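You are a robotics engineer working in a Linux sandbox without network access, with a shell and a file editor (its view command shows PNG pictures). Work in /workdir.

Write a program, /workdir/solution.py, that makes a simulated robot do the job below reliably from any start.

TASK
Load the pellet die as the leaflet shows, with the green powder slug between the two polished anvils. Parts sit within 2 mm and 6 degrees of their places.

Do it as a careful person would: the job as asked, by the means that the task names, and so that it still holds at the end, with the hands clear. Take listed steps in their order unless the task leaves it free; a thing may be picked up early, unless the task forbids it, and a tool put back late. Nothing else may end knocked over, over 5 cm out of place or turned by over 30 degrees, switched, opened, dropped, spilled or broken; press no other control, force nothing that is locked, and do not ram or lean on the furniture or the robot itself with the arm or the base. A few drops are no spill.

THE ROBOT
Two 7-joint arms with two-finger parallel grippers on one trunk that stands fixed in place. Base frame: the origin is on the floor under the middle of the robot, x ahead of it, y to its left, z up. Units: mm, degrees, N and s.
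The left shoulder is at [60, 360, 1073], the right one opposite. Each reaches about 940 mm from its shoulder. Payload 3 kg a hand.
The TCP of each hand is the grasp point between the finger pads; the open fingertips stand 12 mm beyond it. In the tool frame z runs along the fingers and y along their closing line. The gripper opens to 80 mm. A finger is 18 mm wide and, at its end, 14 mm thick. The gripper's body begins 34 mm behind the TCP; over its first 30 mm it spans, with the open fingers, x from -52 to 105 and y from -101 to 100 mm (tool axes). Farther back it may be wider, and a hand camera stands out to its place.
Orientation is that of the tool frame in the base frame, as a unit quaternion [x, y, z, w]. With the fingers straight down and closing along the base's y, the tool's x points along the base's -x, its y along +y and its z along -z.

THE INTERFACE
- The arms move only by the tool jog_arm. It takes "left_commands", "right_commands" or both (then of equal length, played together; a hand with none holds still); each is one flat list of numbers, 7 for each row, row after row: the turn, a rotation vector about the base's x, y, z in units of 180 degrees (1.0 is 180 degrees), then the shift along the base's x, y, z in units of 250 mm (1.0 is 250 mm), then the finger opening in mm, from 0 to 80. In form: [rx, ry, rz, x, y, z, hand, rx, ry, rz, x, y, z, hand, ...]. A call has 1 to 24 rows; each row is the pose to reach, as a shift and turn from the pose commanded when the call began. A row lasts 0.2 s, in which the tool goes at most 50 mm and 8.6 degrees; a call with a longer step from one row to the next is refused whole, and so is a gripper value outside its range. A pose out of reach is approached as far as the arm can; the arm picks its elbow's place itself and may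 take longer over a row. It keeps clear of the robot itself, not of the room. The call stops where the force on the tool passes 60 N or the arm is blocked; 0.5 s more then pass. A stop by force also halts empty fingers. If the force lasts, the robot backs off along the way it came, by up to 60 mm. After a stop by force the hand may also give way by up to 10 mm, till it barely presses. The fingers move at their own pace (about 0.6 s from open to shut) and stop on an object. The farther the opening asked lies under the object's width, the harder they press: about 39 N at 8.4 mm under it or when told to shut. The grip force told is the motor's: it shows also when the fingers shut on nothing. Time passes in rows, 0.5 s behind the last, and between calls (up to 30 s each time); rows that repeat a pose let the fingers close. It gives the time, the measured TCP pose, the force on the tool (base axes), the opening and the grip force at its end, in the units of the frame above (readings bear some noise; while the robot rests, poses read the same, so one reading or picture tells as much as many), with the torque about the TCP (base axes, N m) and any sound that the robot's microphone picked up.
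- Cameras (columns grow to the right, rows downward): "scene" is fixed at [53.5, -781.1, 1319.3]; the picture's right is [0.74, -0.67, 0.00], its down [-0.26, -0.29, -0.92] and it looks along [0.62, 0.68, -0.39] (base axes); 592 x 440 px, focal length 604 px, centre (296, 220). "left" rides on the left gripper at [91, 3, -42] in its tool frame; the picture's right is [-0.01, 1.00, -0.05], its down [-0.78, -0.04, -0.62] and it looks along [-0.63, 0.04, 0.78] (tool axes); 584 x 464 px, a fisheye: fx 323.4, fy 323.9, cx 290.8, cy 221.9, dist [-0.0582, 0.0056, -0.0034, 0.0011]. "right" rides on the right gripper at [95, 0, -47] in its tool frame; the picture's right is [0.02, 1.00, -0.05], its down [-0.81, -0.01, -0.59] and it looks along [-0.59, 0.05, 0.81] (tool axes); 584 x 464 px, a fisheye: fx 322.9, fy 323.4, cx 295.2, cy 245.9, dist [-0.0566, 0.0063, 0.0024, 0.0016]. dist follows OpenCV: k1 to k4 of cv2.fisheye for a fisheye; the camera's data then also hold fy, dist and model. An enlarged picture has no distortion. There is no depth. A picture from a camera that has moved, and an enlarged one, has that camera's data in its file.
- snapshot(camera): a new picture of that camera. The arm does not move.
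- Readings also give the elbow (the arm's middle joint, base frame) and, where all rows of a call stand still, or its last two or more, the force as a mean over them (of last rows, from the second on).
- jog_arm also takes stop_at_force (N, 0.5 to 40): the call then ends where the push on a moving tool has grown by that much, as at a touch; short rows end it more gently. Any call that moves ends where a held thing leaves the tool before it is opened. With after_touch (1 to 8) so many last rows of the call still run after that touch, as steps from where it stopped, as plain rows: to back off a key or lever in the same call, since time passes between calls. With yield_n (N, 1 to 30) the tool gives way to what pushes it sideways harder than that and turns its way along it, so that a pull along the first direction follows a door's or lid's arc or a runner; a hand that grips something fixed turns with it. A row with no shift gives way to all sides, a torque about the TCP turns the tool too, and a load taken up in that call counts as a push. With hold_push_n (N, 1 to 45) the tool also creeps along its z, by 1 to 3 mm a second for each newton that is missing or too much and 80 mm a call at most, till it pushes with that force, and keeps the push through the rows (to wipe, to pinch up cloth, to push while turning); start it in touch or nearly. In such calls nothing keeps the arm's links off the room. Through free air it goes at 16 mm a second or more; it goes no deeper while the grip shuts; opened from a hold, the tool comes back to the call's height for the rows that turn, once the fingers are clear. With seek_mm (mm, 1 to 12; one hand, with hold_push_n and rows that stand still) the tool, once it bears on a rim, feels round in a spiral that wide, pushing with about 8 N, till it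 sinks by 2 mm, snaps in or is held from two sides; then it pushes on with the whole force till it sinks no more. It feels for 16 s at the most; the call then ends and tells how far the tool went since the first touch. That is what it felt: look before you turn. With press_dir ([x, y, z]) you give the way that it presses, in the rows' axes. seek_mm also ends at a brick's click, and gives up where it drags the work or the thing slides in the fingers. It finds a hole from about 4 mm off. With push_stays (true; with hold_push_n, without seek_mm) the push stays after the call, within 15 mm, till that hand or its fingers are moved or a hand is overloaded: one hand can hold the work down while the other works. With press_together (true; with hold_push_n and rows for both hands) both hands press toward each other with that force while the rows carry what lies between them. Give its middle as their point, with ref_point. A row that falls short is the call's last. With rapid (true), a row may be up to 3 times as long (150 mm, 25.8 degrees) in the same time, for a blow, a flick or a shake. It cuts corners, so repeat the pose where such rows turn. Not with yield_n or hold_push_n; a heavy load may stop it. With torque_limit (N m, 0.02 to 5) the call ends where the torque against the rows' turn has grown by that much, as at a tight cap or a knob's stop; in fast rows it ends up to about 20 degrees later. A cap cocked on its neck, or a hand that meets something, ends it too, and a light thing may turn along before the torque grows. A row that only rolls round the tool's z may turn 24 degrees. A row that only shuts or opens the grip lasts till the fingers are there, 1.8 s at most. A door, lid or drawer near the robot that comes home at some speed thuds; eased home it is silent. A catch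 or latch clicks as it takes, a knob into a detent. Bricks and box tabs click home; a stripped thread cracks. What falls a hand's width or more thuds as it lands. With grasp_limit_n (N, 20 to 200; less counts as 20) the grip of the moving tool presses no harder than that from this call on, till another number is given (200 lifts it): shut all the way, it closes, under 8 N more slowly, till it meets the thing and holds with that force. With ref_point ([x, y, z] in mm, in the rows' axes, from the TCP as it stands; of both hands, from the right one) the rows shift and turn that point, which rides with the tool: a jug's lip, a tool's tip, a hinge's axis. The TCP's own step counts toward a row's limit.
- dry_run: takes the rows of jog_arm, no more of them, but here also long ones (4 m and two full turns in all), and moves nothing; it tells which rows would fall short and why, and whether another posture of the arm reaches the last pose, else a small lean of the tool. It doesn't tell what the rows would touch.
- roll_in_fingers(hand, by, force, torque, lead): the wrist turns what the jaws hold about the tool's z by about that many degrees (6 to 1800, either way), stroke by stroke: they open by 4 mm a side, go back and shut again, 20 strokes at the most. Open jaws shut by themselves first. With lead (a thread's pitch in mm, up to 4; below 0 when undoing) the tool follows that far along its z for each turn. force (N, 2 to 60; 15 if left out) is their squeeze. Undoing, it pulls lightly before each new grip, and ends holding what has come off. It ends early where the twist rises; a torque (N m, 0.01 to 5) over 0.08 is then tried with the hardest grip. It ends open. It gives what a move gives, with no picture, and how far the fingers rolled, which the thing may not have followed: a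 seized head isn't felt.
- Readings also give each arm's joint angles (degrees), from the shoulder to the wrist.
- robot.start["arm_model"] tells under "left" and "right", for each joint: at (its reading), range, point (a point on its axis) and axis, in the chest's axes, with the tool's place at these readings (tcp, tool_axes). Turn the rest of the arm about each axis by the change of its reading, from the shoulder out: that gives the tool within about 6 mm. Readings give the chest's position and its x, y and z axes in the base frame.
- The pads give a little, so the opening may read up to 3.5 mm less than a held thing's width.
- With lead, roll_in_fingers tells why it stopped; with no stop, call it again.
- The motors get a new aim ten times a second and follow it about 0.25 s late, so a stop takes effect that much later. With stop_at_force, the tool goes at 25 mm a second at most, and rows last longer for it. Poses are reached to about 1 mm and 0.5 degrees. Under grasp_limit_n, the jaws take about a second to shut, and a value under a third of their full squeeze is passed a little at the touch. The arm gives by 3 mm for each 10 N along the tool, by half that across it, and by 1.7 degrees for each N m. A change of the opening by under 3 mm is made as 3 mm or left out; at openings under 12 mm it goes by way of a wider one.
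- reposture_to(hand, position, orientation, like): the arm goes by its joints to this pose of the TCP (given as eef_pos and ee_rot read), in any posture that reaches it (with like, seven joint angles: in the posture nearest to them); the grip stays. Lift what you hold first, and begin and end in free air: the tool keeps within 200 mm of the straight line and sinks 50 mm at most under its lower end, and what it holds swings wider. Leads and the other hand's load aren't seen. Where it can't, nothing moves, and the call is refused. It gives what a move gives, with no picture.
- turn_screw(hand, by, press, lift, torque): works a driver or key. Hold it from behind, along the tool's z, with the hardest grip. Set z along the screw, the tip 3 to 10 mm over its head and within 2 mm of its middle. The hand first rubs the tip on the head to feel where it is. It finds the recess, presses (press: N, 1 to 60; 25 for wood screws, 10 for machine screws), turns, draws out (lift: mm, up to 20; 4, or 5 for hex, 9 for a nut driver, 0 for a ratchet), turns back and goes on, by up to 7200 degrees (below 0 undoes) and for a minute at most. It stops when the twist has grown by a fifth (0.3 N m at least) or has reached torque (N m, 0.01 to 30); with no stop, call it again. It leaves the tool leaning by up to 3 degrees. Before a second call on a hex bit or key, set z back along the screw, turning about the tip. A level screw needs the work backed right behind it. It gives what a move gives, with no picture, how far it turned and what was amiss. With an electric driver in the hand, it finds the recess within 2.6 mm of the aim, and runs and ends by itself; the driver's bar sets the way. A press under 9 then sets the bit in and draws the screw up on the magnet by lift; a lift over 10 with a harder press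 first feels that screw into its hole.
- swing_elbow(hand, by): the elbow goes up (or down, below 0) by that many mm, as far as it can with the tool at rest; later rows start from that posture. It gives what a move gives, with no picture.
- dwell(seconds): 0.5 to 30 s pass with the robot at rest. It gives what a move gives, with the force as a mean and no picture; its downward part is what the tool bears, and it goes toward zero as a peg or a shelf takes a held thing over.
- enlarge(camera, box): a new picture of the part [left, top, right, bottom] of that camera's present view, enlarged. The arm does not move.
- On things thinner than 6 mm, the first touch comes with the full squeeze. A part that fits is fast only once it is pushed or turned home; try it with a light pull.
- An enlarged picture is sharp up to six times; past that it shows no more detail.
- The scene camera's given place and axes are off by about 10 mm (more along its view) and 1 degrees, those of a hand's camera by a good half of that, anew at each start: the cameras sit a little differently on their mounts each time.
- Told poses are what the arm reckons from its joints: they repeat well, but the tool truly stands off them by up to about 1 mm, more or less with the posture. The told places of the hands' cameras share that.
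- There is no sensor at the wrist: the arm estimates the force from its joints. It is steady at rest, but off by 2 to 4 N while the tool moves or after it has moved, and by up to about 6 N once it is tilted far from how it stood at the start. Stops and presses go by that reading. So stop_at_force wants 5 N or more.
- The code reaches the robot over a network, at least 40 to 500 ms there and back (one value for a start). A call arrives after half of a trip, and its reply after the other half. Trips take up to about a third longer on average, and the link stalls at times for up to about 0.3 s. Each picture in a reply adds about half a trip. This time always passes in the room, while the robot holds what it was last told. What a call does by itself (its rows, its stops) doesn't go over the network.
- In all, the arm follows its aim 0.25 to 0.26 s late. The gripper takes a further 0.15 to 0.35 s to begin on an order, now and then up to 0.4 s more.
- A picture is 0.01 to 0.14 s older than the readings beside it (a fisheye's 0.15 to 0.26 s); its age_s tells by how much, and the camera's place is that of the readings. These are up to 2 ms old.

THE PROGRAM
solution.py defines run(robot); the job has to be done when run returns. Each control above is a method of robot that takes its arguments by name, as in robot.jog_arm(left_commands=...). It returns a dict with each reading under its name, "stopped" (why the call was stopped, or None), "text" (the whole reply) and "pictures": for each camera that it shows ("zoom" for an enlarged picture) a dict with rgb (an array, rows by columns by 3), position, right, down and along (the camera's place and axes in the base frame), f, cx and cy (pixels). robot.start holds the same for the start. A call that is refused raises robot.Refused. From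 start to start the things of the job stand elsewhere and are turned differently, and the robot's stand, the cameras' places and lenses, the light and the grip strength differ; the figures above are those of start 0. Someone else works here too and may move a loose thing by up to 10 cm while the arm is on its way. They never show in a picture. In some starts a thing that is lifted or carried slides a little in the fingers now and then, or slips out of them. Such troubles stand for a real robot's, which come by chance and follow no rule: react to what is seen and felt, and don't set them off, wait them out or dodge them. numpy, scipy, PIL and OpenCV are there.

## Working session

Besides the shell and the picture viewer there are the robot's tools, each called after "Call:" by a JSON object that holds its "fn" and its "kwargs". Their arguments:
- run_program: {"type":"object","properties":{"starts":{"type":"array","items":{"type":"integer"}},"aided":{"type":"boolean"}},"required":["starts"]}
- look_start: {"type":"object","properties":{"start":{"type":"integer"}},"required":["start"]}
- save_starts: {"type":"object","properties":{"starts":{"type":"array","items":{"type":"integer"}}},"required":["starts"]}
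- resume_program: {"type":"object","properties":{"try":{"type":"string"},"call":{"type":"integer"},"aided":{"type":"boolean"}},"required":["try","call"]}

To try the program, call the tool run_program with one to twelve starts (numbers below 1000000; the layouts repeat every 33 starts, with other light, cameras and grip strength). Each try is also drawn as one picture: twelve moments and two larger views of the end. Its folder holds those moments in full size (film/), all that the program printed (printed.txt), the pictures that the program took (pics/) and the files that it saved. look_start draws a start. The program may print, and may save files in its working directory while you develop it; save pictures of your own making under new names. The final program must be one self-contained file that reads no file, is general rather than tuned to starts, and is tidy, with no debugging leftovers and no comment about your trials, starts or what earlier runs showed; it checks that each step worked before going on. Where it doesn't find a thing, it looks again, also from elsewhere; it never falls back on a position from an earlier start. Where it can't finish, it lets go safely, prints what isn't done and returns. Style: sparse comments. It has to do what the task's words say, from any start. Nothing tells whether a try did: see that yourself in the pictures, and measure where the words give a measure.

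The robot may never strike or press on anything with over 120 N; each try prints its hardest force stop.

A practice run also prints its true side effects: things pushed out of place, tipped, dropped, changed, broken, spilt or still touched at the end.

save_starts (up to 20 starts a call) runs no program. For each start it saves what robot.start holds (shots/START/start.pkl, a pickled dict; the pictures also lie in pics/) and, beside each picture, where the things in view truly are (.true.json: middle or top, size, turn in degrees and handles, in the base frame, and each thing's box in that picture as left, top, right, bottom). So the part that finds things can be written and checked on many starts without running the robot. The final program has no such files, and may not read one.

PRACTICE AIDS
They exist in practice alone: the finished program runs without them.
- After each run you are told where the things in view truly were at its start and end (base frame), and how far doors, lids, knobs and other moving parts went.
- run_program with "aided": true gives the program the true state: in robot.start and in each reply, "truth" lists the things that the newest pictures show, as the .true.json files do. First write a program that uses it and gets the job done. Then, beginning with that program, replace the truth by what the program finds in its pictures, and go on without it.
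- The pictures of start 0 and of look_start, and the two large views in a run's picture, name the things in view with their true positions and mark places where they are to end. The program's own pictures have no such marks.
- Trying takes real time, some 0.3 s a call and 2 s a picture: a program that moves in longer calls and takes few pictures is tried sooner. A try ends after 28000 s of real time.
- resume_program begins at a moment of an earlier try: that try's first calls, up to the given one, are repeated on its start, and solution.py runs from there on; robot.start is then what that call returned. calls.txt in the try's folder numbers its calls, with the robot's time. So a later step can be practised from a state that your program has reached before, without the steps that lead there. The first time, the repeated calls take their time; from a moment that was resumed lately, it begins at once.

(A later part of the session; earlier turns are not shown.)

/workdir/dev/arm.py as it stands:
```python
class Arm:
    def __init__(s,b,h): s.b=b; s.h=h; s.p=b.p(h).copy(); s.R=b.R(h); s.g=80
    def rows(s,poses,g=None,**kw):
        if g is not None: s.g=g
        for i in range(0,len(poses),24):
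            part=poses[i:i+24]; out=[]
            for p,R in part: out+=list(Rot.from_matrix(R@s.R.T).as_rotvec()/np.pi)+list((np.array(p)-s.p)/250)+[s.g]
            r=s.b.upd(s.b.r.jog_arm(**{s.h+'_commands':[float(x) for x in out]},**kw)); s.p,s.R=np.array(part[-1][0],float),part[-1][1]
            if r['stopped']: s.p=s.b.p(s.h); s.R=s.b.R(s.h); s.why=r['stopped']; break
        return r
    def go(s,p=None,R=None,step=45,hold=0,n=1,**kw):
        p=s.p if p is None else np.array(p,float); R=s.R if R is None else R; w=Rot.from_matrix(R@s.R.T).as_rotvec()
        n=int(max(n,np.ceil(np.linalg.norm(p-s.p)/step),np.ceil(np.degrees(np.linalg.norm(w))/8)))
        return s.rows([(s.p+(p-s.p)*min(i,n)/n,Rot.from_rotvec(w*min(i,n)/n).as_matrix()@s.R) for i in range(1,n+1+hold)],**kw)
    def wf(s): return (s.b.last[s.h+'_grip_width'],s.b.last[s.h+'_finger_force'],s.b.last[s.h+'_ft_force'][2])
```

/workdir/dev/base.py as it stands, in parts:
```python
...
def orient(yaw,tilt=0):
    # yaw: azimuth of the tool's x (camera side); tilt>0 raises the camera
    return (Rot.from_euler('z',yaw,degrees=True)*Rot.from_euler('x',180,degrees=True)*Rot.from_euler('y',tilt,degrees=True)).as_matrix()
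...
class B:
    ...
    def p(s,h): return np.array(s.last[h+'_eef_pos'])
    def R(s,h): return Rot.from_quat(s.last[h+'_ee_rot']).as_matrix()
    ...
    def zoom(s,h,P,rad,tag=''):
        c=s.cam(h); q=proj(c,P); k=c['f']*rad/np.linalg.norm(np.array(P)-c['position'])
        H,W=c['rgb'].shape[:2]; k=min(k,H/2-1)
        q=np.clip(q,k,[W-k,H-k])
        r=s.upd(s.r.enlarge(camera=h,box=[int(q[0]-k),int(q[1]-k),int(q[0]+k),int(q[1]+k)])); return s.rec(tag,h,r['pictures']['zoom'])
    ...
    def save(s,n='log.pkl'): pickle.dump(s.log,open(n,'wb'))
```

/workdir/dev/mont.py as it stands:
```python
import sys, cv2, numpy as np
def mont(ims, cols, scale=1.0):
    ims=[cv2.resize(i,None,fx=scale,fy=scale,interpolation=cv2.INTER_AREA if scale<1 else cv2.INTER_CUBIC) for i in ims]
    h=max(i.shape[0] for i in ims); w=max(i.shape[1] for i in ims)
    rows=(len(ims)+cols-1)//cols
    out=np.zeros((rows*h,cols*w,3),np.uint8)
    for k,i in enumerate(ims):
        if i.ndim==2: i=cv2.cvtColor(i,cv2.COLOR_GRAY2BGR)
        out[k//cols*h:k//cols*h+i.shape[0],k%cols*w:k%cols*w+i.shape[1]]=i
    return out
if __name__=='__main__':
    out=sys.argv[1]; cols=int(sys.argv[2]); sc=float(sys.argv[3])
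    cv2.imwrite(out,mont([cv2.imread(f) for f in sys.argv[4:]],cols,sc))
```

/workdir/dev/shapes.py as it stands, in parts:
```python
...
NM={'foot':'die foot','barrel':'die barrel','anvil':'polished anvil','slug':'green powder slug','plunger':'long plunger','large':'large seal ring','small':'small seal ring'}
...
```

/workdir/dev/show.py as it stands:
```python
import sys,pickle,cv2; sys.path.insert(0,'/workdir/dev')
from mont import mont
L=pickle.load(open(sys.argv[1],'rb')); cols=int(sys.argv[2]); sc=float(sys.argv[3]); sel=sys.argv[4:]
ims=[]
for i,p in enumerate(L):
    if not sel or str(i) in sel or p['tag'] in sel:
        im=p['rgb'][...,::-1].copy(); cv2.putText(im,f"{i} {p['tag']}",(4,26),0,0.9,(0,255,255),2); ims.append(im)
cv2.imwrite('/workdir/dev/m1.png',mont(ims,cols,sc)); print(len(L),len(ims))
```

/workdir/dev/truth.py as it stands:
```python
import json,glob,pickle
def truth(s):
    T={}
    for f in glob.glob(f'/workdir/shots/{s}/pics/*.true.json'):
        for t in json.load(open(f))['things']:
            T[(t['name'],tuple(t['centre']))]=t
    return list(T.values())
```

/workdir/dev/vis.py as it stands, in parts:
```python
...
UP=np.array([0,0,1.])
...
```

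View /workdir/dev/m1.png

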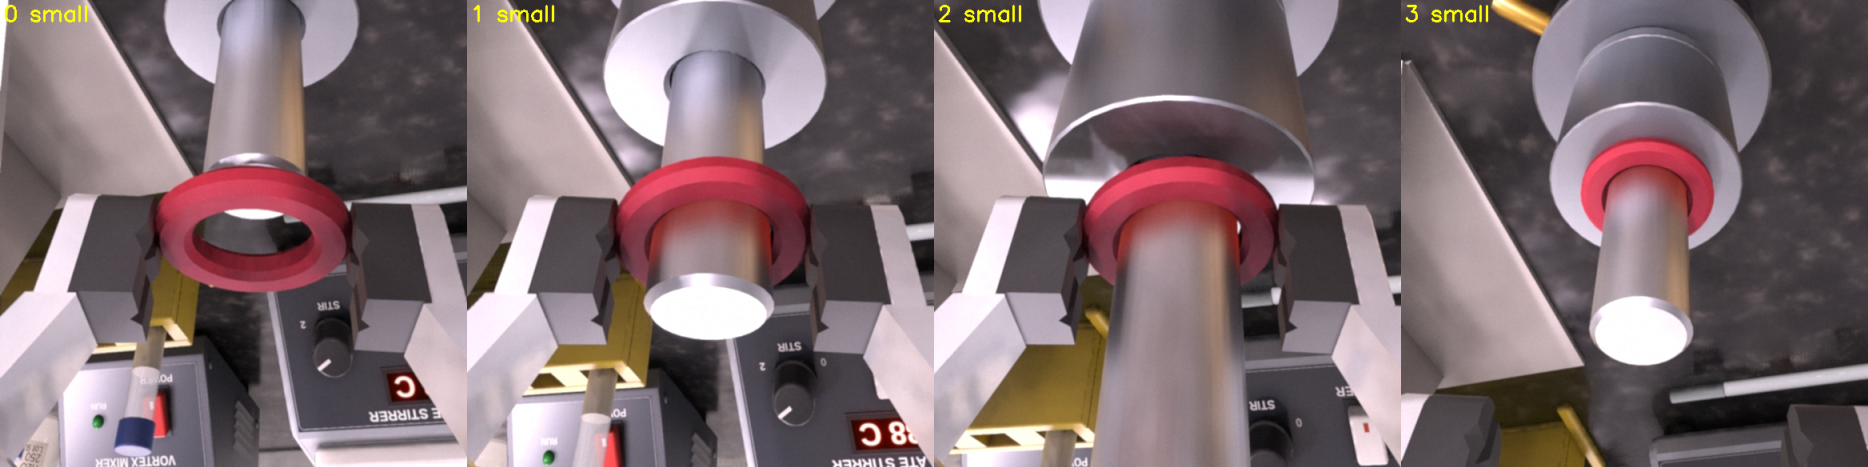

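```bash
cd /workdir && cat > dev/tab.py <<'EOF'
import sys,pickle; sys.path.insert(0,'dev')
import numpy as np
from truth import truth
from shapes_ import NM
S={'L':np.array([60,360]),'R':np.array([60,-360])}
def lean(d,m=15):
    for t in range(0,61,1):
        if 719-m+88*np.cos(np.radians(t))+207*np.sin(np.radians(t))>=d: return t
    return 99
for s in range(33):
    T=truth(s); G=lambda n:[t for t in T if t['name']==n]
    f=G('die foot')[0]; k=f['size'][0]/80; y=np.radians(f['yaw']-90); F=np.array(f['centre'][:2])+8.6*k*np.array([np.cos(y),np.sin(y)])
    L=G('die leaflet'); o=''
    if L:
        L=L[0]; a=np.radians(L['yaw']+90); u=np.array([np.cos(a),np.sin(a)]); v=np.array([-u[1],u[0]]); d=F-L['centre'][:2]; o='leaf back %4.0f side %4.0f'%(d@u,d@v-L['size'][0]/2)
        B=G('die parts board')
        if B: o+=' dyaw %3.0f'%(B[0]['yaw']-L['yaw'])
    q=lambda p:'%2d/%2d'%tuple(lean(np.linalg.norm(np.array(p[:2])-S[h])) for h in 'LR')
    print('%2d'%s,'foot',q(F),'|',' '.join(n[:3]+' '+' '.join(q(t['centre']) for t in G(NM[n])) for n in('large','small','barrel','anvil','slug','plunger')),'|',o)
m=pickle.load(open('shots/0/start.pkl','rb'))['arm_model']
for h in m: print(h,m[h])
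EOF
cat dev/vis.py dev/shapes.py > dev/shapes_.py; python3 dev/tab.py
```

```text
 0 foot  0/ 0 | lar  0/23 sma  0/ 4 bar  0/99 anv  0/ 0  0/ 6 slu  0/ 0 plu  0/ 0 | leaf back  -15 side  118 dyaw  -2
 1 foot  9/ 0 | lar  0/ 4 sma  0/ 0 bar  0/28 anv  2/ 2  0/ 0 slu  0/ 0 plu 11/ 0 | leaf back  -30 side   96 dyaw   7
 2 foot 24/ 0 | lar  0/12 sma  0/ 0 bar  0/36 anv  0/ 0  2/ 9 slu  0/ 0 plu  4/ 0 | leaf back   25 side   68 dyaw  -4
 3 foot 36/ 0 | lar  0/ 4 sma  0/ 0 bar  0/19 anv  0/ 0 10/ 0 slu 16/ 1 plu 25/ 0 | 
 4 foot  7/ 0 | lar  0/ 0 sma  0/ 0 bar  0/17 anv  0/ 0  0/ 0 slu  8/ 2 plu  8/ 0 | leaf back  -16 side   98 dyaw   5
 5 foot  0/ 0 | lar  0/ 0 sma  0/ 0 bar  0/ 0 anv  0/ 0  0/ 0 slu  0/ 0 plu  0/ 0 | 
 6 foot 11/ 0 | lar  0/32 sma  0/13 bar  0/59 anv  0/ 0  0/18 slu  0/ 0 plu  1/ 9 | leaf back  -39 side   92 dyaw   2
 7 foot  0/ 0 | lar  0/99 sma  0/50 bar  0/99 anv  0/17  0/41 slu  0/ 3 plu  0/30 | leaf back  -52 side   83 dyaw -13
 8 foot  0/ 0 | lar  0/99 sma  0/34 bar  0/99 anv  0/17  0/37 slu  0/ 6 plu  0/21 | leaf back   -7 side   72 dyaw  -4
 9 foot  0/ 0 | lar  0/ 3 sma  0/ 0 bar  0/13 anv  0/ 0  0/ 0 slu  0/ 0 plu  0/ 0 | leaf back  -67 side   87 dyaw  -2
10 foot  0/ 0 | lar  0/99 sma  0/44 bar  0/99 anv  0/19  0/99 slu  0/17 plu  0/45 | leaf back  -29 side  101 dyaw   6
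11 foot  0/ 0 | lar  0/99 sma  0/53 bar  0/99 anv  0/25  0/45 slu  0/ 7 plu  0/37 | leaf back  -82 side   69 dyaw  -7
12 foot  6/ 0 | lar  0/23 sma  0/ 7 bar  0/56 anv  0/11  0/ 0 slu  0/ 0 plu  0/ 7 | leaf back  -11 side   65 dyaw   5
13 foot 55/ 4 | lar  0/10 sma  0/ 0 bar  0/38 anv  0/ 0  8/ 0 slu  4/ 9 plu 19/ 2 | leaf back   32 side   67 dyaw   5
14 foot 30/ 0 | lar  0/23 sma  0/ 7 bar  0/41 anv  0/ 1  0/ 0 slu  3/14 plu  6/ 2 | leaf back   15 side   74 dyaw -14
15 foot 18/ 0 | lar  0/ 7 sma  0/ 0 bar  0/31 anv  0/ 0  0/ 4 slu  0/ 0 plu  5/ 5 | leaf back   44 side   78 dyaw  15
16 foot 26/ 0 | lar  0/ 0 sma  0/ 0 bar  0/15 anv  0/ 0  0/ 0 slu  0/ 0 plu 10/ 0 | leaf back    4 side   73 dyaw   9
17 foot  0/ 0 | lar  0/20 sma  0/ 3 bar  0/38 anv  0/ 0  0/ 3 slu  0/ 0 plu  0/ 0 | leaf back  -39 side   80 dyaw  -4
18 foot 39/ 0 | lar  0/ 5 sma  0/ 0 bar 11/28 anv  0/ 0  9/ 0 slu 22/ 0 plu 21/ 0 | leaf back  -71 side   76 dyaw  -4
19 foot  1/ 3 | lar  0/99 sma  0/46 bar  0/99 anv  0/47  0/ 6 slu  0/18 plu  2/30 | leaf back   21 side   90 dyaw -10
20 foot 27/ 0 | lar  0/ 3 sma  0/ 0 bar  0/25 anv  0/ 0  0/ 0 slu  0/ 0 plu  4/ 3 | leaf back   11 side   69 dyaw   7
21 foot  0/ 0 | lar  0/ 7 sma  0/ 0 bar  0/23 anv  0/ 0  0/ 0 slu  0/ 0 plu  0/ 0 | leaf back  -45 side   89 dyaw   0
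22 foot 32/ 0 | lar  0/22 sma  0/ 7 bar  0/99 anv  0/ 0 17/11 slu  6/ 0 plu 24/ 5 | leaf back    1 side   83
23 foot 22/ 0 | lar  0/36 sma  0/20 bar  0/99 anv  3/28  2/ 6 slu  0/ 3 plu 18/28 | leaf back  -53 side   71 dyaw   8
24 foot 35/ 0 | lar  0/ 8 sma  0/ 0 bar  6/26 anv 17/ 0  4/ 0 slu  0/ 0 plu 29/ 0 | 
25 foot 23/ 0 | lar  0/ 9 sma  0/ 1 bar  0/31 anv  0/ 0  0/ 0 slu  2/17 plu 16/16 | leaf back  -58 side   79 dyaw  18
26 foot  9/ 1 | lar  0/99 sma  0/50 bar  0/99 anv  0/32  3/99 slu  0/24 plu 19/99 | leaf back  -54 side   89 dyaw   5
27 foot  3/ 0 | lar  0/35 sma  0/16 bar  0/99 anv  0/ 7  0/ 0 slu  1/22 plu 10/17 | leaf back  -54 side   73 dyaw   1
28 foot  0/ 0 | lar  0/99 sma  0/99 bar  1/99 anv  0/33  0/14 slu  5/99 plu  2/40 | leaf back  -72 side   85
29 foot  0/ 0 | lar  0/28 sma  0/ 6 bar  0/43 anv  0/ 0  0/ 0 slu  0/ 0 plu  0/ 0 | leaf back  -60 side  116 dyaw -10
30 foot  0/ 0 | lar  0/30 sma  0/10 bar  0/99 anv  0/ 0  1/19 slu  0/ 0 plu  4/ 6 | leaf back  -59 side   77 dyaw   0
31 foot  0/ 0 | lar  0/99 sma  0/57 bar  0/99 anv  0/23  0/16 slu  0/99 plu  3/49 | leaf back  -68 side   83 dyaw   6
32 foot 19/ 2 | lar  0/99 sma  0/37 bar  0/99 anv  0/24  0/35 slu  0/ 1 plu 13/27 | leaf back  -11 side   83 dyaw -13
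left {'at': [7.83, 1.85, 5.31, 100.99, -0.16, 77.17, 13.13], 'range': [[-164.0, 164.0], [-99.0, 99.0], [-164.0, 164.0], [6.0, 174.0], [-164.0, 164.0], [-33.0, 179.0], [-209.0, 119.0]], 'point': [[60.0, 360.0, 0.0], [60.0, 360.0, 0.0], [70.1, 358.6, 315.8], [150.4, 339.8, 313.2], [532.9, 250.5, 308.3], [532.9, 250.5, 308.3], [618.5, 230.4, 201.3]], 'axis': [[0.0, 0.0, -1.0], [0.1363, 0.9907, 0.0], [-0.032, 0.0044, -0.9995], [0.2274, 0.9738, -0.003], [-0.9493, 0.2224, 0.2221], [0.228, 0.9737, -0.0002], [0.0001, 0.0002, 1.0]], 'slides': [False, False, False, False, False, False, False], 'tcp': [618.5, 230.4, 101.3], 'tool_axes': [[-1.0, 0.0008, 0.0001], [0.0008, 1.0, -0.0002], [-0.0001, -0.0002, -1.0]]}
right {'at': [14.19, -11.17, 6.19, 119.59, 1.27, 71.5, 19.85], 'range': [[-164.0, 164.0], [-99.0, 99.0], [-164.0, 164.0], [6.0, 174.0], [-164.0, 164.0], [-33.0, 179.0], [-209.0, 119.0]], 'point': [[60.0, -360.0, 0.0], [60.0, -360.0, 0.0], [0.6, -375.0, 310.0], [76.5, -346.7, 325.9], [443.0, -212.3, 282.4], [443.0, -212.3, 282.4], [525.8, -182.4, 175.5]], 'axis': [[0.0, 0.0, 1.0], [-0.2451, 0.9695, 0.0], [-0.1878, -0.0475, 0.9811], [-0.3463, 0.9379, -0.0209], [0.892, 0.3223, -0.3169], [-0.3397, 0.9405, 0.0001], [0.0004, 0.0002, -1.0]], 'slides': [False, False, False, False, False, False, False], 'tcp': [525.8, -182.4, 75.5], 'tool_axes': [[-1.0, -0.0001, -0.0004], [-0.0001, 1.0, 0.0002], [0.0004, 0.0002, -1.0]]}
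```

```bash
cd /workdir && python3 dev/mont.py dev/m1.png 3 1.0 shots/{0,2,5,13,15,18}/pics/000_right.png shots/{2,5,13}/pics/000_scene.png; python3 - <<'EOF'
import sys,pickle; sys.path.insert(0,'dev')
from truth import truth
import numpy as np
print({tuple(t['size']) for s in range(36) for t in truth(s) if t['name']=='die leaflet'})
P=np.array([[*d['left_eef_pos'],*d['right_eef_pos']] for s in range(36) for d in [pickle.load(open(f'shots/{s}/start.pkl','rb'))]])
print(P.min(0),P.max(0))
print({t['name'] for s in range(36) for t in truth(s)})
for s in (0,33,1,34,2,35): print(s,[(t['name'][:12],t['centre'],t['size'][0]) for t in truth(s) if t['name'] in('die foot','die parts board','long plunger')])
EOF
```

```text
{(420.0, 193.0, 265.0)}
[ 467.    56.2 1099.5  416.7 -372.9 1096.6] [ 662.1  373.  1199.9  655.  -111.5 1209.1]
{'long plunger', 'small seal ring', 'settled oxide tube', 'die foot', 'hot plate stirrer', 'chalk suspension tube', 'hot plate stirrer speed dial', 'balance', 'glass rod', 'hot plate stirrer heat dial', 'wax tube', 'die barrel', 'balance tare button', 'balance power switch', 'die leaflet', 'polished anvil', 'die parts board', 'large seal ring', 'balance pan', 'green powder slug', 'hot plate stirrer power switch', 'yellow tube rack'}
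0 [('die foot', [674.0, -72.0, 864.0], 76.0), ('long plunger', [716.0, 31.0, 882.0], 19.0), ('die parts bo', [700.0, 147.0, 860.0], 314.0)]
33 [('die foot', [674.0, -72.0, 864.0], 76.0), ('long plunger', [716.0, 31.0, 882.0], 19.0), ('die parts bo', [700.0, 147.0, 860.0], 314.0)]
1 [('die foot', [682.0, -169.0, 872.0], 85.0), ('long plunger', [763.0, -76.0, 893.0], 21.0), ('die parts bo', [734.0, 47.0, 867.0], 283.0)]
34 [('die foot', [682.0, -168.0, 872.0], 85.0), ('long plunger', [763.0, -76.0, 893.0], 21.0), ('die parts bo', [734.0, 48.0, 867.0], 283.0)]
2 [('die foot', [706.0, -221.0, 860.0], 77.0), ('long plunger', [747.0, -56.0, 879.0], 19.0), ('die parts bo', [735.0, 46.0, 855.0], 295.0)]
35 [('die foot', [706.0, -221.0, 860.0], 77.0), ('long plunger', [747.0, -56.0, 879.0], 19.0), ('die parts bo', [735.0, 46.0, 855.0], 295.0)]
```

View /workdir/dev/m1.png

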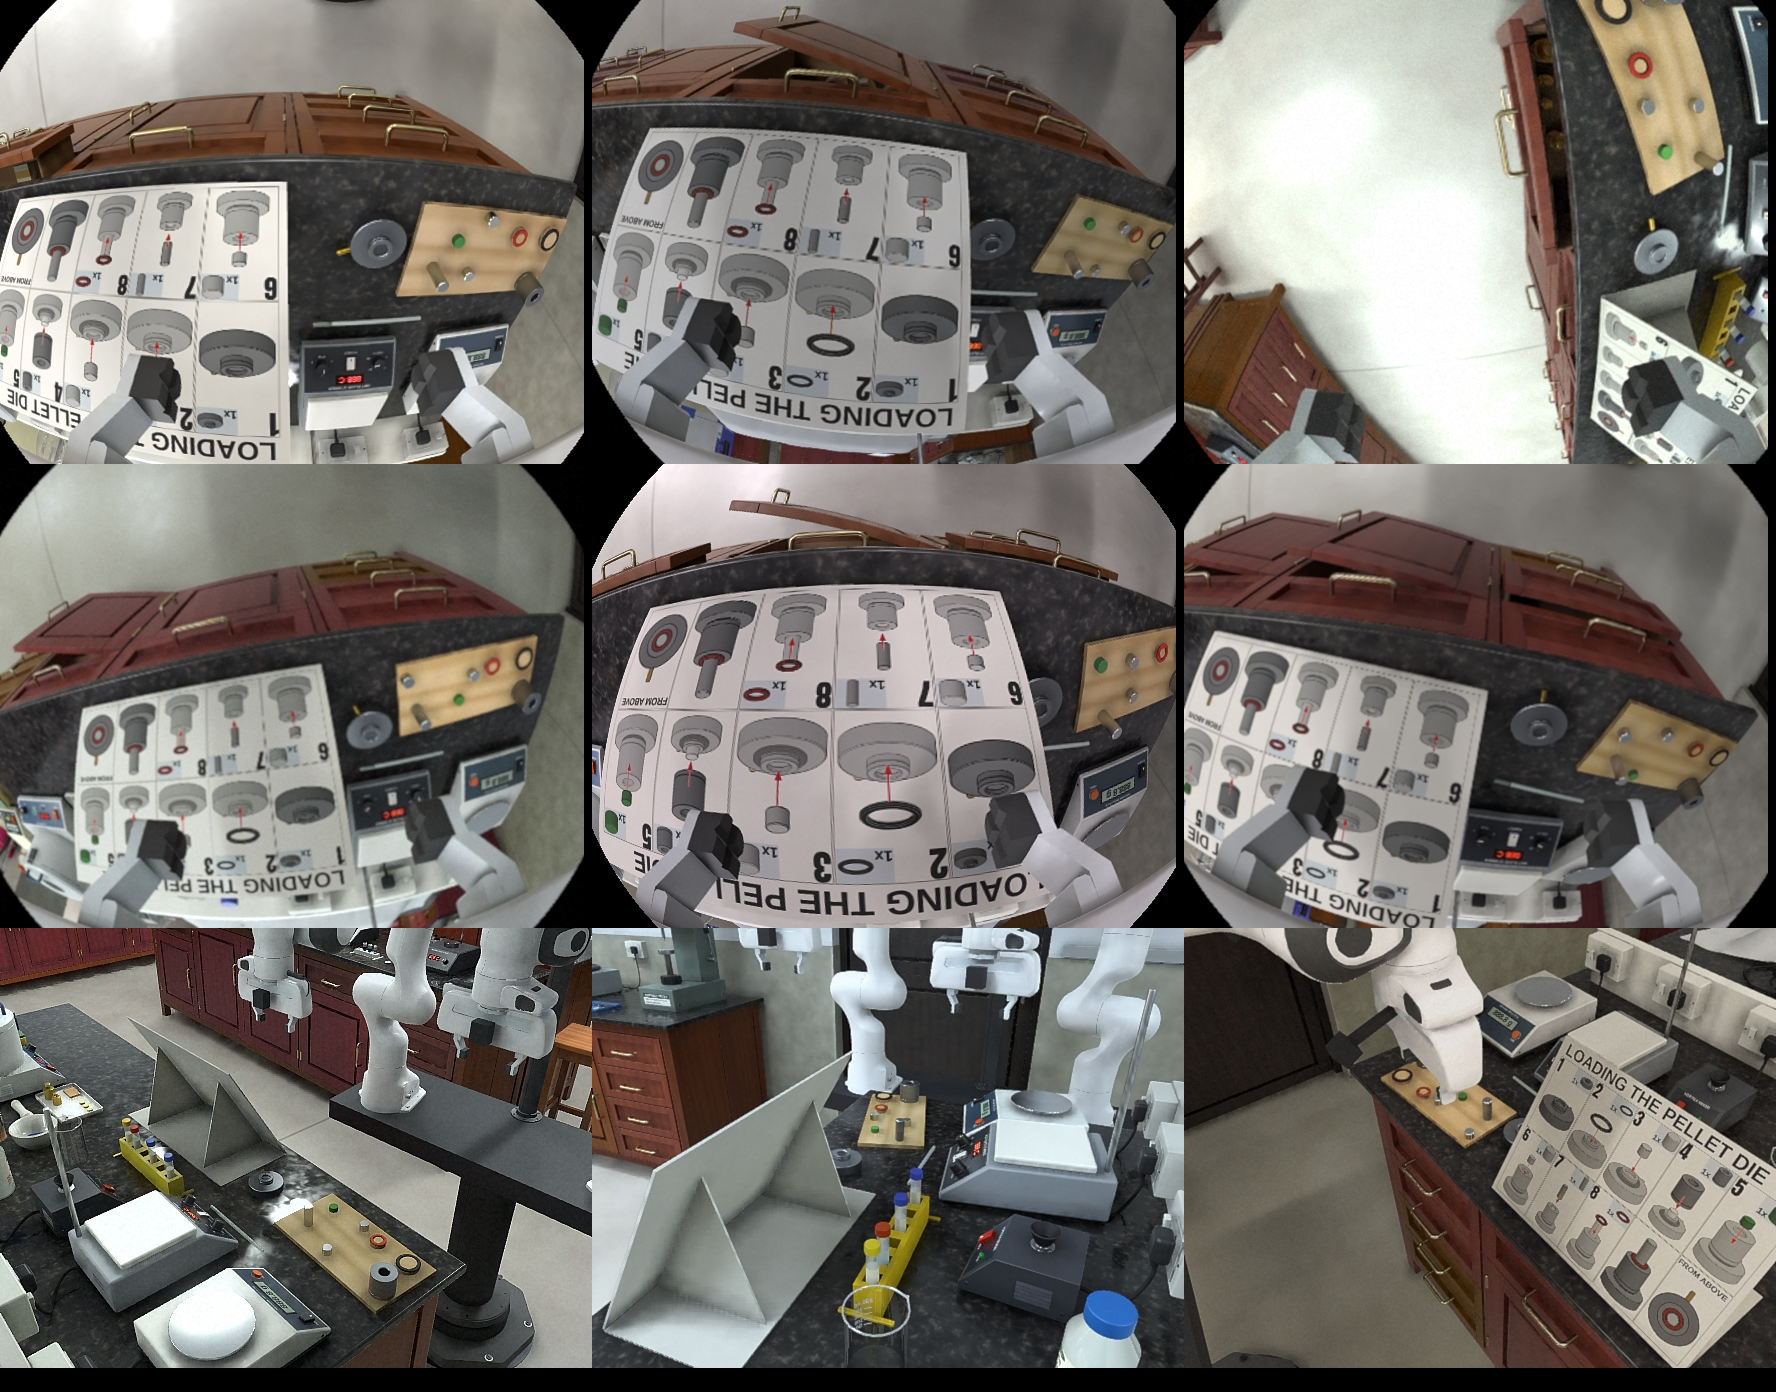

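```bash
cd /workdir && cat > dev/exp13.py <<'EOF'
np.set_printoptions(precision=1,suppress=True,linewidth=170)
def run(robot):
    b=B(robot)
    try: go(b,robot)
    finally: b.save()
def go(b,robot):
    A={h:Arm(b,h) for h in('left','right')}
    T=lambda n,i=0:b.truth(NM[n],robot.start)[i]
    k=T('foot')['size'][0]/80
    def axis(t): y=np.radians(t['yaw']-90); return np.array(t['centre'])+[8.6*k*np.cos(y),8.6*k*np.sin(y),-15.5*k]
    F=axis(T('foot'))
    def park(h): a=A[h]; a.go(np.r_[a.p[:2],1200]); a.go([360,400 if h=='left' else -400,1200],orient(180))
    park('right')
    for h in A:
        a=A[h]; a.go(F+[-60,90,330]); a.go(F+[-20,90,200])
        for g in (80,50,20):
            a.go(g=g,hold=3); b.zoom(h,a.p+a.R@[0,0,-8],62,'fing')
            for s in(-1,1): b.zoom(h,a.p+a.R@[3,s*(g/2+11),-4],22,'fing')
        a.go(g=80)
        for d,yaw,t in (([0,40,120],180,0),([-40,40,70],150,0),([-10,20,80],100,0),([-10,20,80],100,25),([0,40,100],140,25),([-20,40,100],140,-15),([-30,60,110],210,0)):
            a.go(F+d,orient(yaw,t),hold=2); b.zoom(h,F+UP*20,50,'foot'); F=axis(b.truth(NM['foot'])[0])
        if h=='left': park(h)
    A['right'].go([520,-130,1200],orient(180)); A['left'].go([520,330,1250],orient(90,-55))
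    for y in (180,135,90): A['right'].go(R=orient(y),hold=2); b.zoom('left',A['right'].p+UP*140,200,'hand')
EOF
cat dev/base.py dev/vis.py dev/shapes.py dev/arm.py dev/exp13.py > solution.py
```

```text
(no output)
```

Call:
{"fn": "run_program", "kwargs": {"starts": [0,9,21,29], "aided": true}}

```text
start 0: the program ran to its end; ended at 81 s after 70 calls; force stops 0; side effects: none; picture: runs/021_start0/film.png
truly, at the start (base frame, mm): die foot middle [674.0, -72.0, 864.0], turned -161.0 degrees; large seal ring middle [661.0, 263.0, 869.0], turned -4.0 degrees; polished anvil middle [629.0, 105.0, 866.0], turned -113.0 degrees; die barrel middle [762.0, 256.0, 881.0], turned 99.0 degrees; green powder slug middle [667.0, 59.0, 864.0], turned -169.0 degrees; polished anvil middle [728.0, 99.0, 866.0], turned -60.0 degrees; long plunger middle [716.0, 31.0, 882.0], turned -51.0 degrees; small seal ring middle [658.0, 180.0, 869.0], turned -7.0 degrees; die leaflet middle [686.0, -392.0, 982.0], turned -90.0 degrees; die parts board middle [700.0, 147.0, 860.0], turned -92.0 degrees; balance power switch middle [907.0, 251.0, 895.0], turned to -7.0 degrees (shut -7.0, open 7.0); balance tare button middle [909.0, 122.0, 896.0], slid to -0.0 (shut 0.0, open 3.0); chalk suspension tube middle [875.0, -228.0, 902.0], turned -90.0 degrees; chalk suspension tube middle [876.0, -305.0, 902.0], turned -90.0 degrees; hot plate stirrer speed dial middle [896.0, -123.0, 902.0], turned to 101.3 degrees (shut 0.0, open 240.0)
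truly, at the end (base frame, mm): die foot middle [674.0, -72.0, 864.0], turned -161.0 degrees; large seal ring middle [661.0, 263.0, 869.0], turned -4.0 degrees; polished anvil middle [629.0, 105.0, 866.0], turned -113.0 degrees; die barrel middle [762.0, 256.0, 881.0], turned 99.0 degrees; green powder slug middle [667.0, 59.0, 864.0], turned -169.0 degrees; polished anvil middle [728.0, 99.0, 866.0], turned -60.0 degrees; long plunger middle [716.0, 31.0, 882.0], turned -51.0 degrees; small seal ring middle [658.0, 180.0, 869.0], turned -7.0 degrees; die leaflet middle [686.0, -392.0, 982.0], turned -90.0 degrees
truly, parts that move: balance power switch turns from -7 (shut) to 7 (open) degrees: -7 at the start, -7 to -7 on the way, -7 at the end; balance tare button slides from 0 (shut) to 3 (open) mm: -0 at the start, -0 to -0 on the way, -0 at the end; hot plate stirrer speed dial turns from 0 (shut) to 240 (open) degrees: 101.3 at the start, 101.3 to 101.3 on the way, 101.3 at the end; hot plate stirrer heat dial turns from 0 (shut) to 240 (open) degrees: 200.2 at the start, 200.2 to 200.2 on the way, 200.2 at the end; hot plate stirrer power switch turns from -7 (shut) to 7 (open) degrees: -7 at the start, -7 to -7 on the way, -7 at the end; main bench first top drawer slides from 0 (shut) to 370 (open) mm: 0 at the start, 0 to 0 on the way, 0 at the end

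start 9: the program ran to its end; ended at 72 s after 70 calls; force stops 0; side effects: none; picture: runs/021_start9/film.png
truly, at the start (base frame, mm): die foot middle [621.0, -174.0, 868.0], turned 130.0 degrees; large seal ring middle [652.0, 180.0, 873.0], turned 174.0 degrees; polished anvil middle [618.0, 32.0, 870.0], turned -126.0 degrees; die barrel middle [717.0, 155.0, 887.0], turned -137.0 degrees; green powder slug middle [705.0, 49.0, 868.0], turned 14.0 degrees; polished anvil middle [637.0, -25.0, 870.0], turned 162.0 degrees; long plunger middle [717.0, -24.0, 888.0], turned 69.0 degrees; small seal ring middle [642.0, 103.0, 873.0], turned -4.0 degrees; die parts board middle [682.0, 70.0, 863.0], turned -97.0 degrees; die leaflet middle [669.0, -470.0, 984.0], turned -95.0 degrees; chalk suspension tube middle [850.0, -326.0, 904.0], turned -96.0 degrees; chalk suspension tube middle [841.0, -401.0, 904.0], turned -96.0 degrees
truly, at the end (base frame, mm): die foot middle [621.0, -174.0, 868.0], turned 130.0 degrees; large seal ring middle [652.0, 180.0, 873.0], turned 174.0 degrees; polished anvil middle [618.0, 32.0, 870.0], turned -126.0 degrees; die barrel middle [717.0, 155.0, 887.0], turned -137.0 degrees; green powder slug middle [705.0, 49.0, 868.0], turned 14.0 degrees; polished anvil middle [637.0, -25.0, 870.0], turned 162.0 degrees; long plunger middle [717.0, -24.0, 888.0], turned 69.0 degrees; small seal ring middle [642.0, 103.0, 873.0], turned -4.0 degrees; die parts board middle [682.0, 70.0, 863.0], turned -97.0 degrees
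truly, parts that move: hot plate stirrer heat dial turns from 0 (shut) to 240 (open) degrees: 82.9 at the start, 82.9 to 82.9 on the way, 82.9 at the end; hot plate stirrer power switch turns from -7 (shut) to 7 (open) degrees: -7 at the start, -7 to -7 on the way, -7 at the end; hot plate stirrer speed dial turns from 0 (shut) to 240 (open) degrees: 178.1 at the start, 178.1 to 178.1 on the way, 178.1 at the end; balance tare button slides from 0 (shut) to 3 (open) mm: -0 at the start, -0 to -0 on the way, -0 at the end; main bench first top drawer slides from 0 (shut) to 370 (open) mm: 0 at the start, 0 to 0 on the way, 0 at the end

start 21: the program ran to its end; ended at 97 s after 70 calls; force stops 0; side effects: none; picture: runs/021_start21/film.png
truly, at the start (base frame, mm): die foot middle [666.0, -117.0, 869.0], turned -45.0 degrees; large seal ring middle [632.0, 222.0, 872.0], turned 8.0 degrees; polished anvil middle [707.0, 88.0, 871.0], turned -43.0 degrees; die barrel middle [719.0, 200.0, 888.0], turned 18.0 degrees; green powder slug middle [644.0, 81.0, 868.0], turned -41.0 degrees; polished anvil middle [618.0, 12.0, 871.0], turned -91.0 degrees; long plunger middle [713.0, 29.0, 889.0], turned -8.0 degrees; small seal ring middle [634.0, 143.0, 873.0], turned 18.0 degrees; die leaflet middle [705.0, -422.0, 985.0], turned -90.0 degrees; die parts board middle [669.0, 114.0, 863.0], turned -90.0 degrees; balance power switch middle [865.0, 254.0, 903.0], turned to -7.0 degrees (shut -7.0, open 7.0); balance tare button middle [852.0, 111.0, 904.0], slid to -0.0 (shut 0.0, open 3.0); chalk suspension tube middle [879.0, -254.0, 906.0], turned -90.0 degrees; chalk suspension tube middle [880.0, -332.0, 906.0], turned -90.0 degrees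; glass rod middle [810.0, -64.0, 856.0], turned -90.0 degrees; yellow tube rack middle [880.0, -351.0, 876.0], turned -90.0 degrees
truly, at the end (base frame, mm): die foot middle [666.0, -117.0, 869.0], turned -45.0 degrees; large seal ring middle [632.0, 222.0, 872.0], turned 8.0 degrees; polished anvil middle [707.0, 88.0, 871.0], turned -43.0 degrees; die barrel middle [719.0, 200.0, 888.0], turned 18.0 degrees; green powder slug middle [644.0, 81.0, 868.0], turned -41.0 degrees; polished anvil middle [618.0, 12.0, 871.0], turned -91.0 degrees; long plunger middle [713.0, 29.0, 889.0], turned -8.0 degrees; small seal ring middle [634.0, 143.0, 873.0], turned 18.0 degrees; die leaflet middle [705.0, -422.0, 985.0], turned -90.0 degrees; die parts board middle [669.0, 114.0, 863.0], turned -90.0 degrees
truly, parts that move: balance power switch turns from -7 (shut) to 7 (open) degrees: -7 at the start, -7 to -7 on the way, -7 at the end; balance tare button slides from 0 (shut) to 3 (open) mm: -0 at the start, -0 to -0 on the way, -0 at the end; hot plate stirrer heat dial turns from 0 (shut) to 240 (open) degrees: 46.8 at the start, 46.8 to 46.8 on the way, 46.8 at the end; hot plate stirrer power switch turns from -7 (shut) to 7 (open) degrees: -7 at the start, -7 to -7 on the way, -7 at the end; hot plate stirrer speed dial turns from 0 (shut) to 240 (open) degrees: 28 at the start, 28 to 28 on the way, 28 at the end; main bench first top drawer slides from 0 (shut) to 370 (open) mm: 0 at the start, 0 to 0 on the way, 0 at the end

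start 29: the program ran to its end; ended at 85 s after 70 calls; force stops 0; side effects: none; picture: runs/021_start29/film.png
truly, at the start (base frame, mm): die foot middle [646.0, -54.0, 873.0], turned -89.0 degrees; large seal ring middle [677.0, 265.0, 879.0], turned -11.0 degrees; polished anvil middle [709.0, 88.0, 876.0], turned -72.0 degrees; die barrel middle [741.0, 242.0, 893.0], turned 64.0 degrees; green powder slug middle [649.0, 122.0, 874.0], turned 66.0 degrees; polished anvil middle [597.0, 59.0, 876.0], turned 108.0 degrees; long plunger middle [693.0, 57.0, 895.0], turned 174.0 degrees; small seal ring middle [656.0, 190.0, 879.0], turned -25.0 degrees; die leaflet middle [668.0, -384.0, 989.0], turned -95.0 degrees; die parts board middle [688.0, 150.0, 869.0], turned -105.0 degrees; chalk suspension tube middle [832.0, -323.0, 906.0], turned -96.0 degrees; chalk suspension tube middle [839.0, -252.0, 906.0], turned -96.0 degrees; settled oxide tube middle [824.0, -394.0, 906.0], turned -96.0 degrees; yellow tube rack middle [830.0, -341.0, 879.0], turned -96.0 degrees; balance power switch middle [923.0, 230.0, 904.0], turned to -7.0 degrees (shut -7.0, open 7.0); wax tube middle [820.0, -429.0, 906.0], turned -96.0 degrees
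truly, at the end (base frame, mm): die foot middle [646.0, -54.0, 873.0], turned -89.0 degrees; large seal ring middle [677.0, 265.0, 879.0], turned -11.0 degrees; polished anvil middle [709.0, 88.0, 876.0], turned -72.0 degrees; die barrel middle [741.0, 242.0, 893.0], turned 64.0 degrees; green powder slug middle [649.0, 122.0, 874.0], turned 66.0 degrees; polished anvil middle [597.0, 59.0, 876.0], turned 108.0 degrees; long plunger middle [693.0, 57.0, 895.0], turned 174.0 degrees; small seal ring middle [656.0, 190.0, 879.0], turned -25.0 degrees; die leaflet middle [668.0, -384.0, 989.0], turned -95.0 degrees
truly, parts that move: balance power switch turns from -7 (shut) to 7 (open) degrees: -7 at the start, -7 to -7 on the way, -7 at the end; balance tare button slides from 0 (shut) to 3 (open) mm: -0 at the start, -0 to -0 on the way, -0 at the end; hot plate stirrer heat dial turns from 0 (shut) to 240 (open) degrees: 238.2 at the start, 238.2 to 238.2 on the way, 238.2 at the end; hot plate stirrer power switch turns from -7 (shut) to 7 (open) degrees: -7 at the start, -7 to -7 on the way, -7 at the end; hot plate stirrer speed dial turns from 0 (shut) to 240 (open) degrees: 201.9 at the start, 201.9 to 201.9 on the way, 201.9 at the end; main bench first top drawer slides from 0 (shut) to 370 (open) mm: 0 at the start, 0 to 0 on the way, 0 at the end
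```

```bash
cd /workdir && python3 dev/show.py runs/021_start9/log.pkl 3 1.1 0 1 2 32 33 34
```

```text
35 6
```

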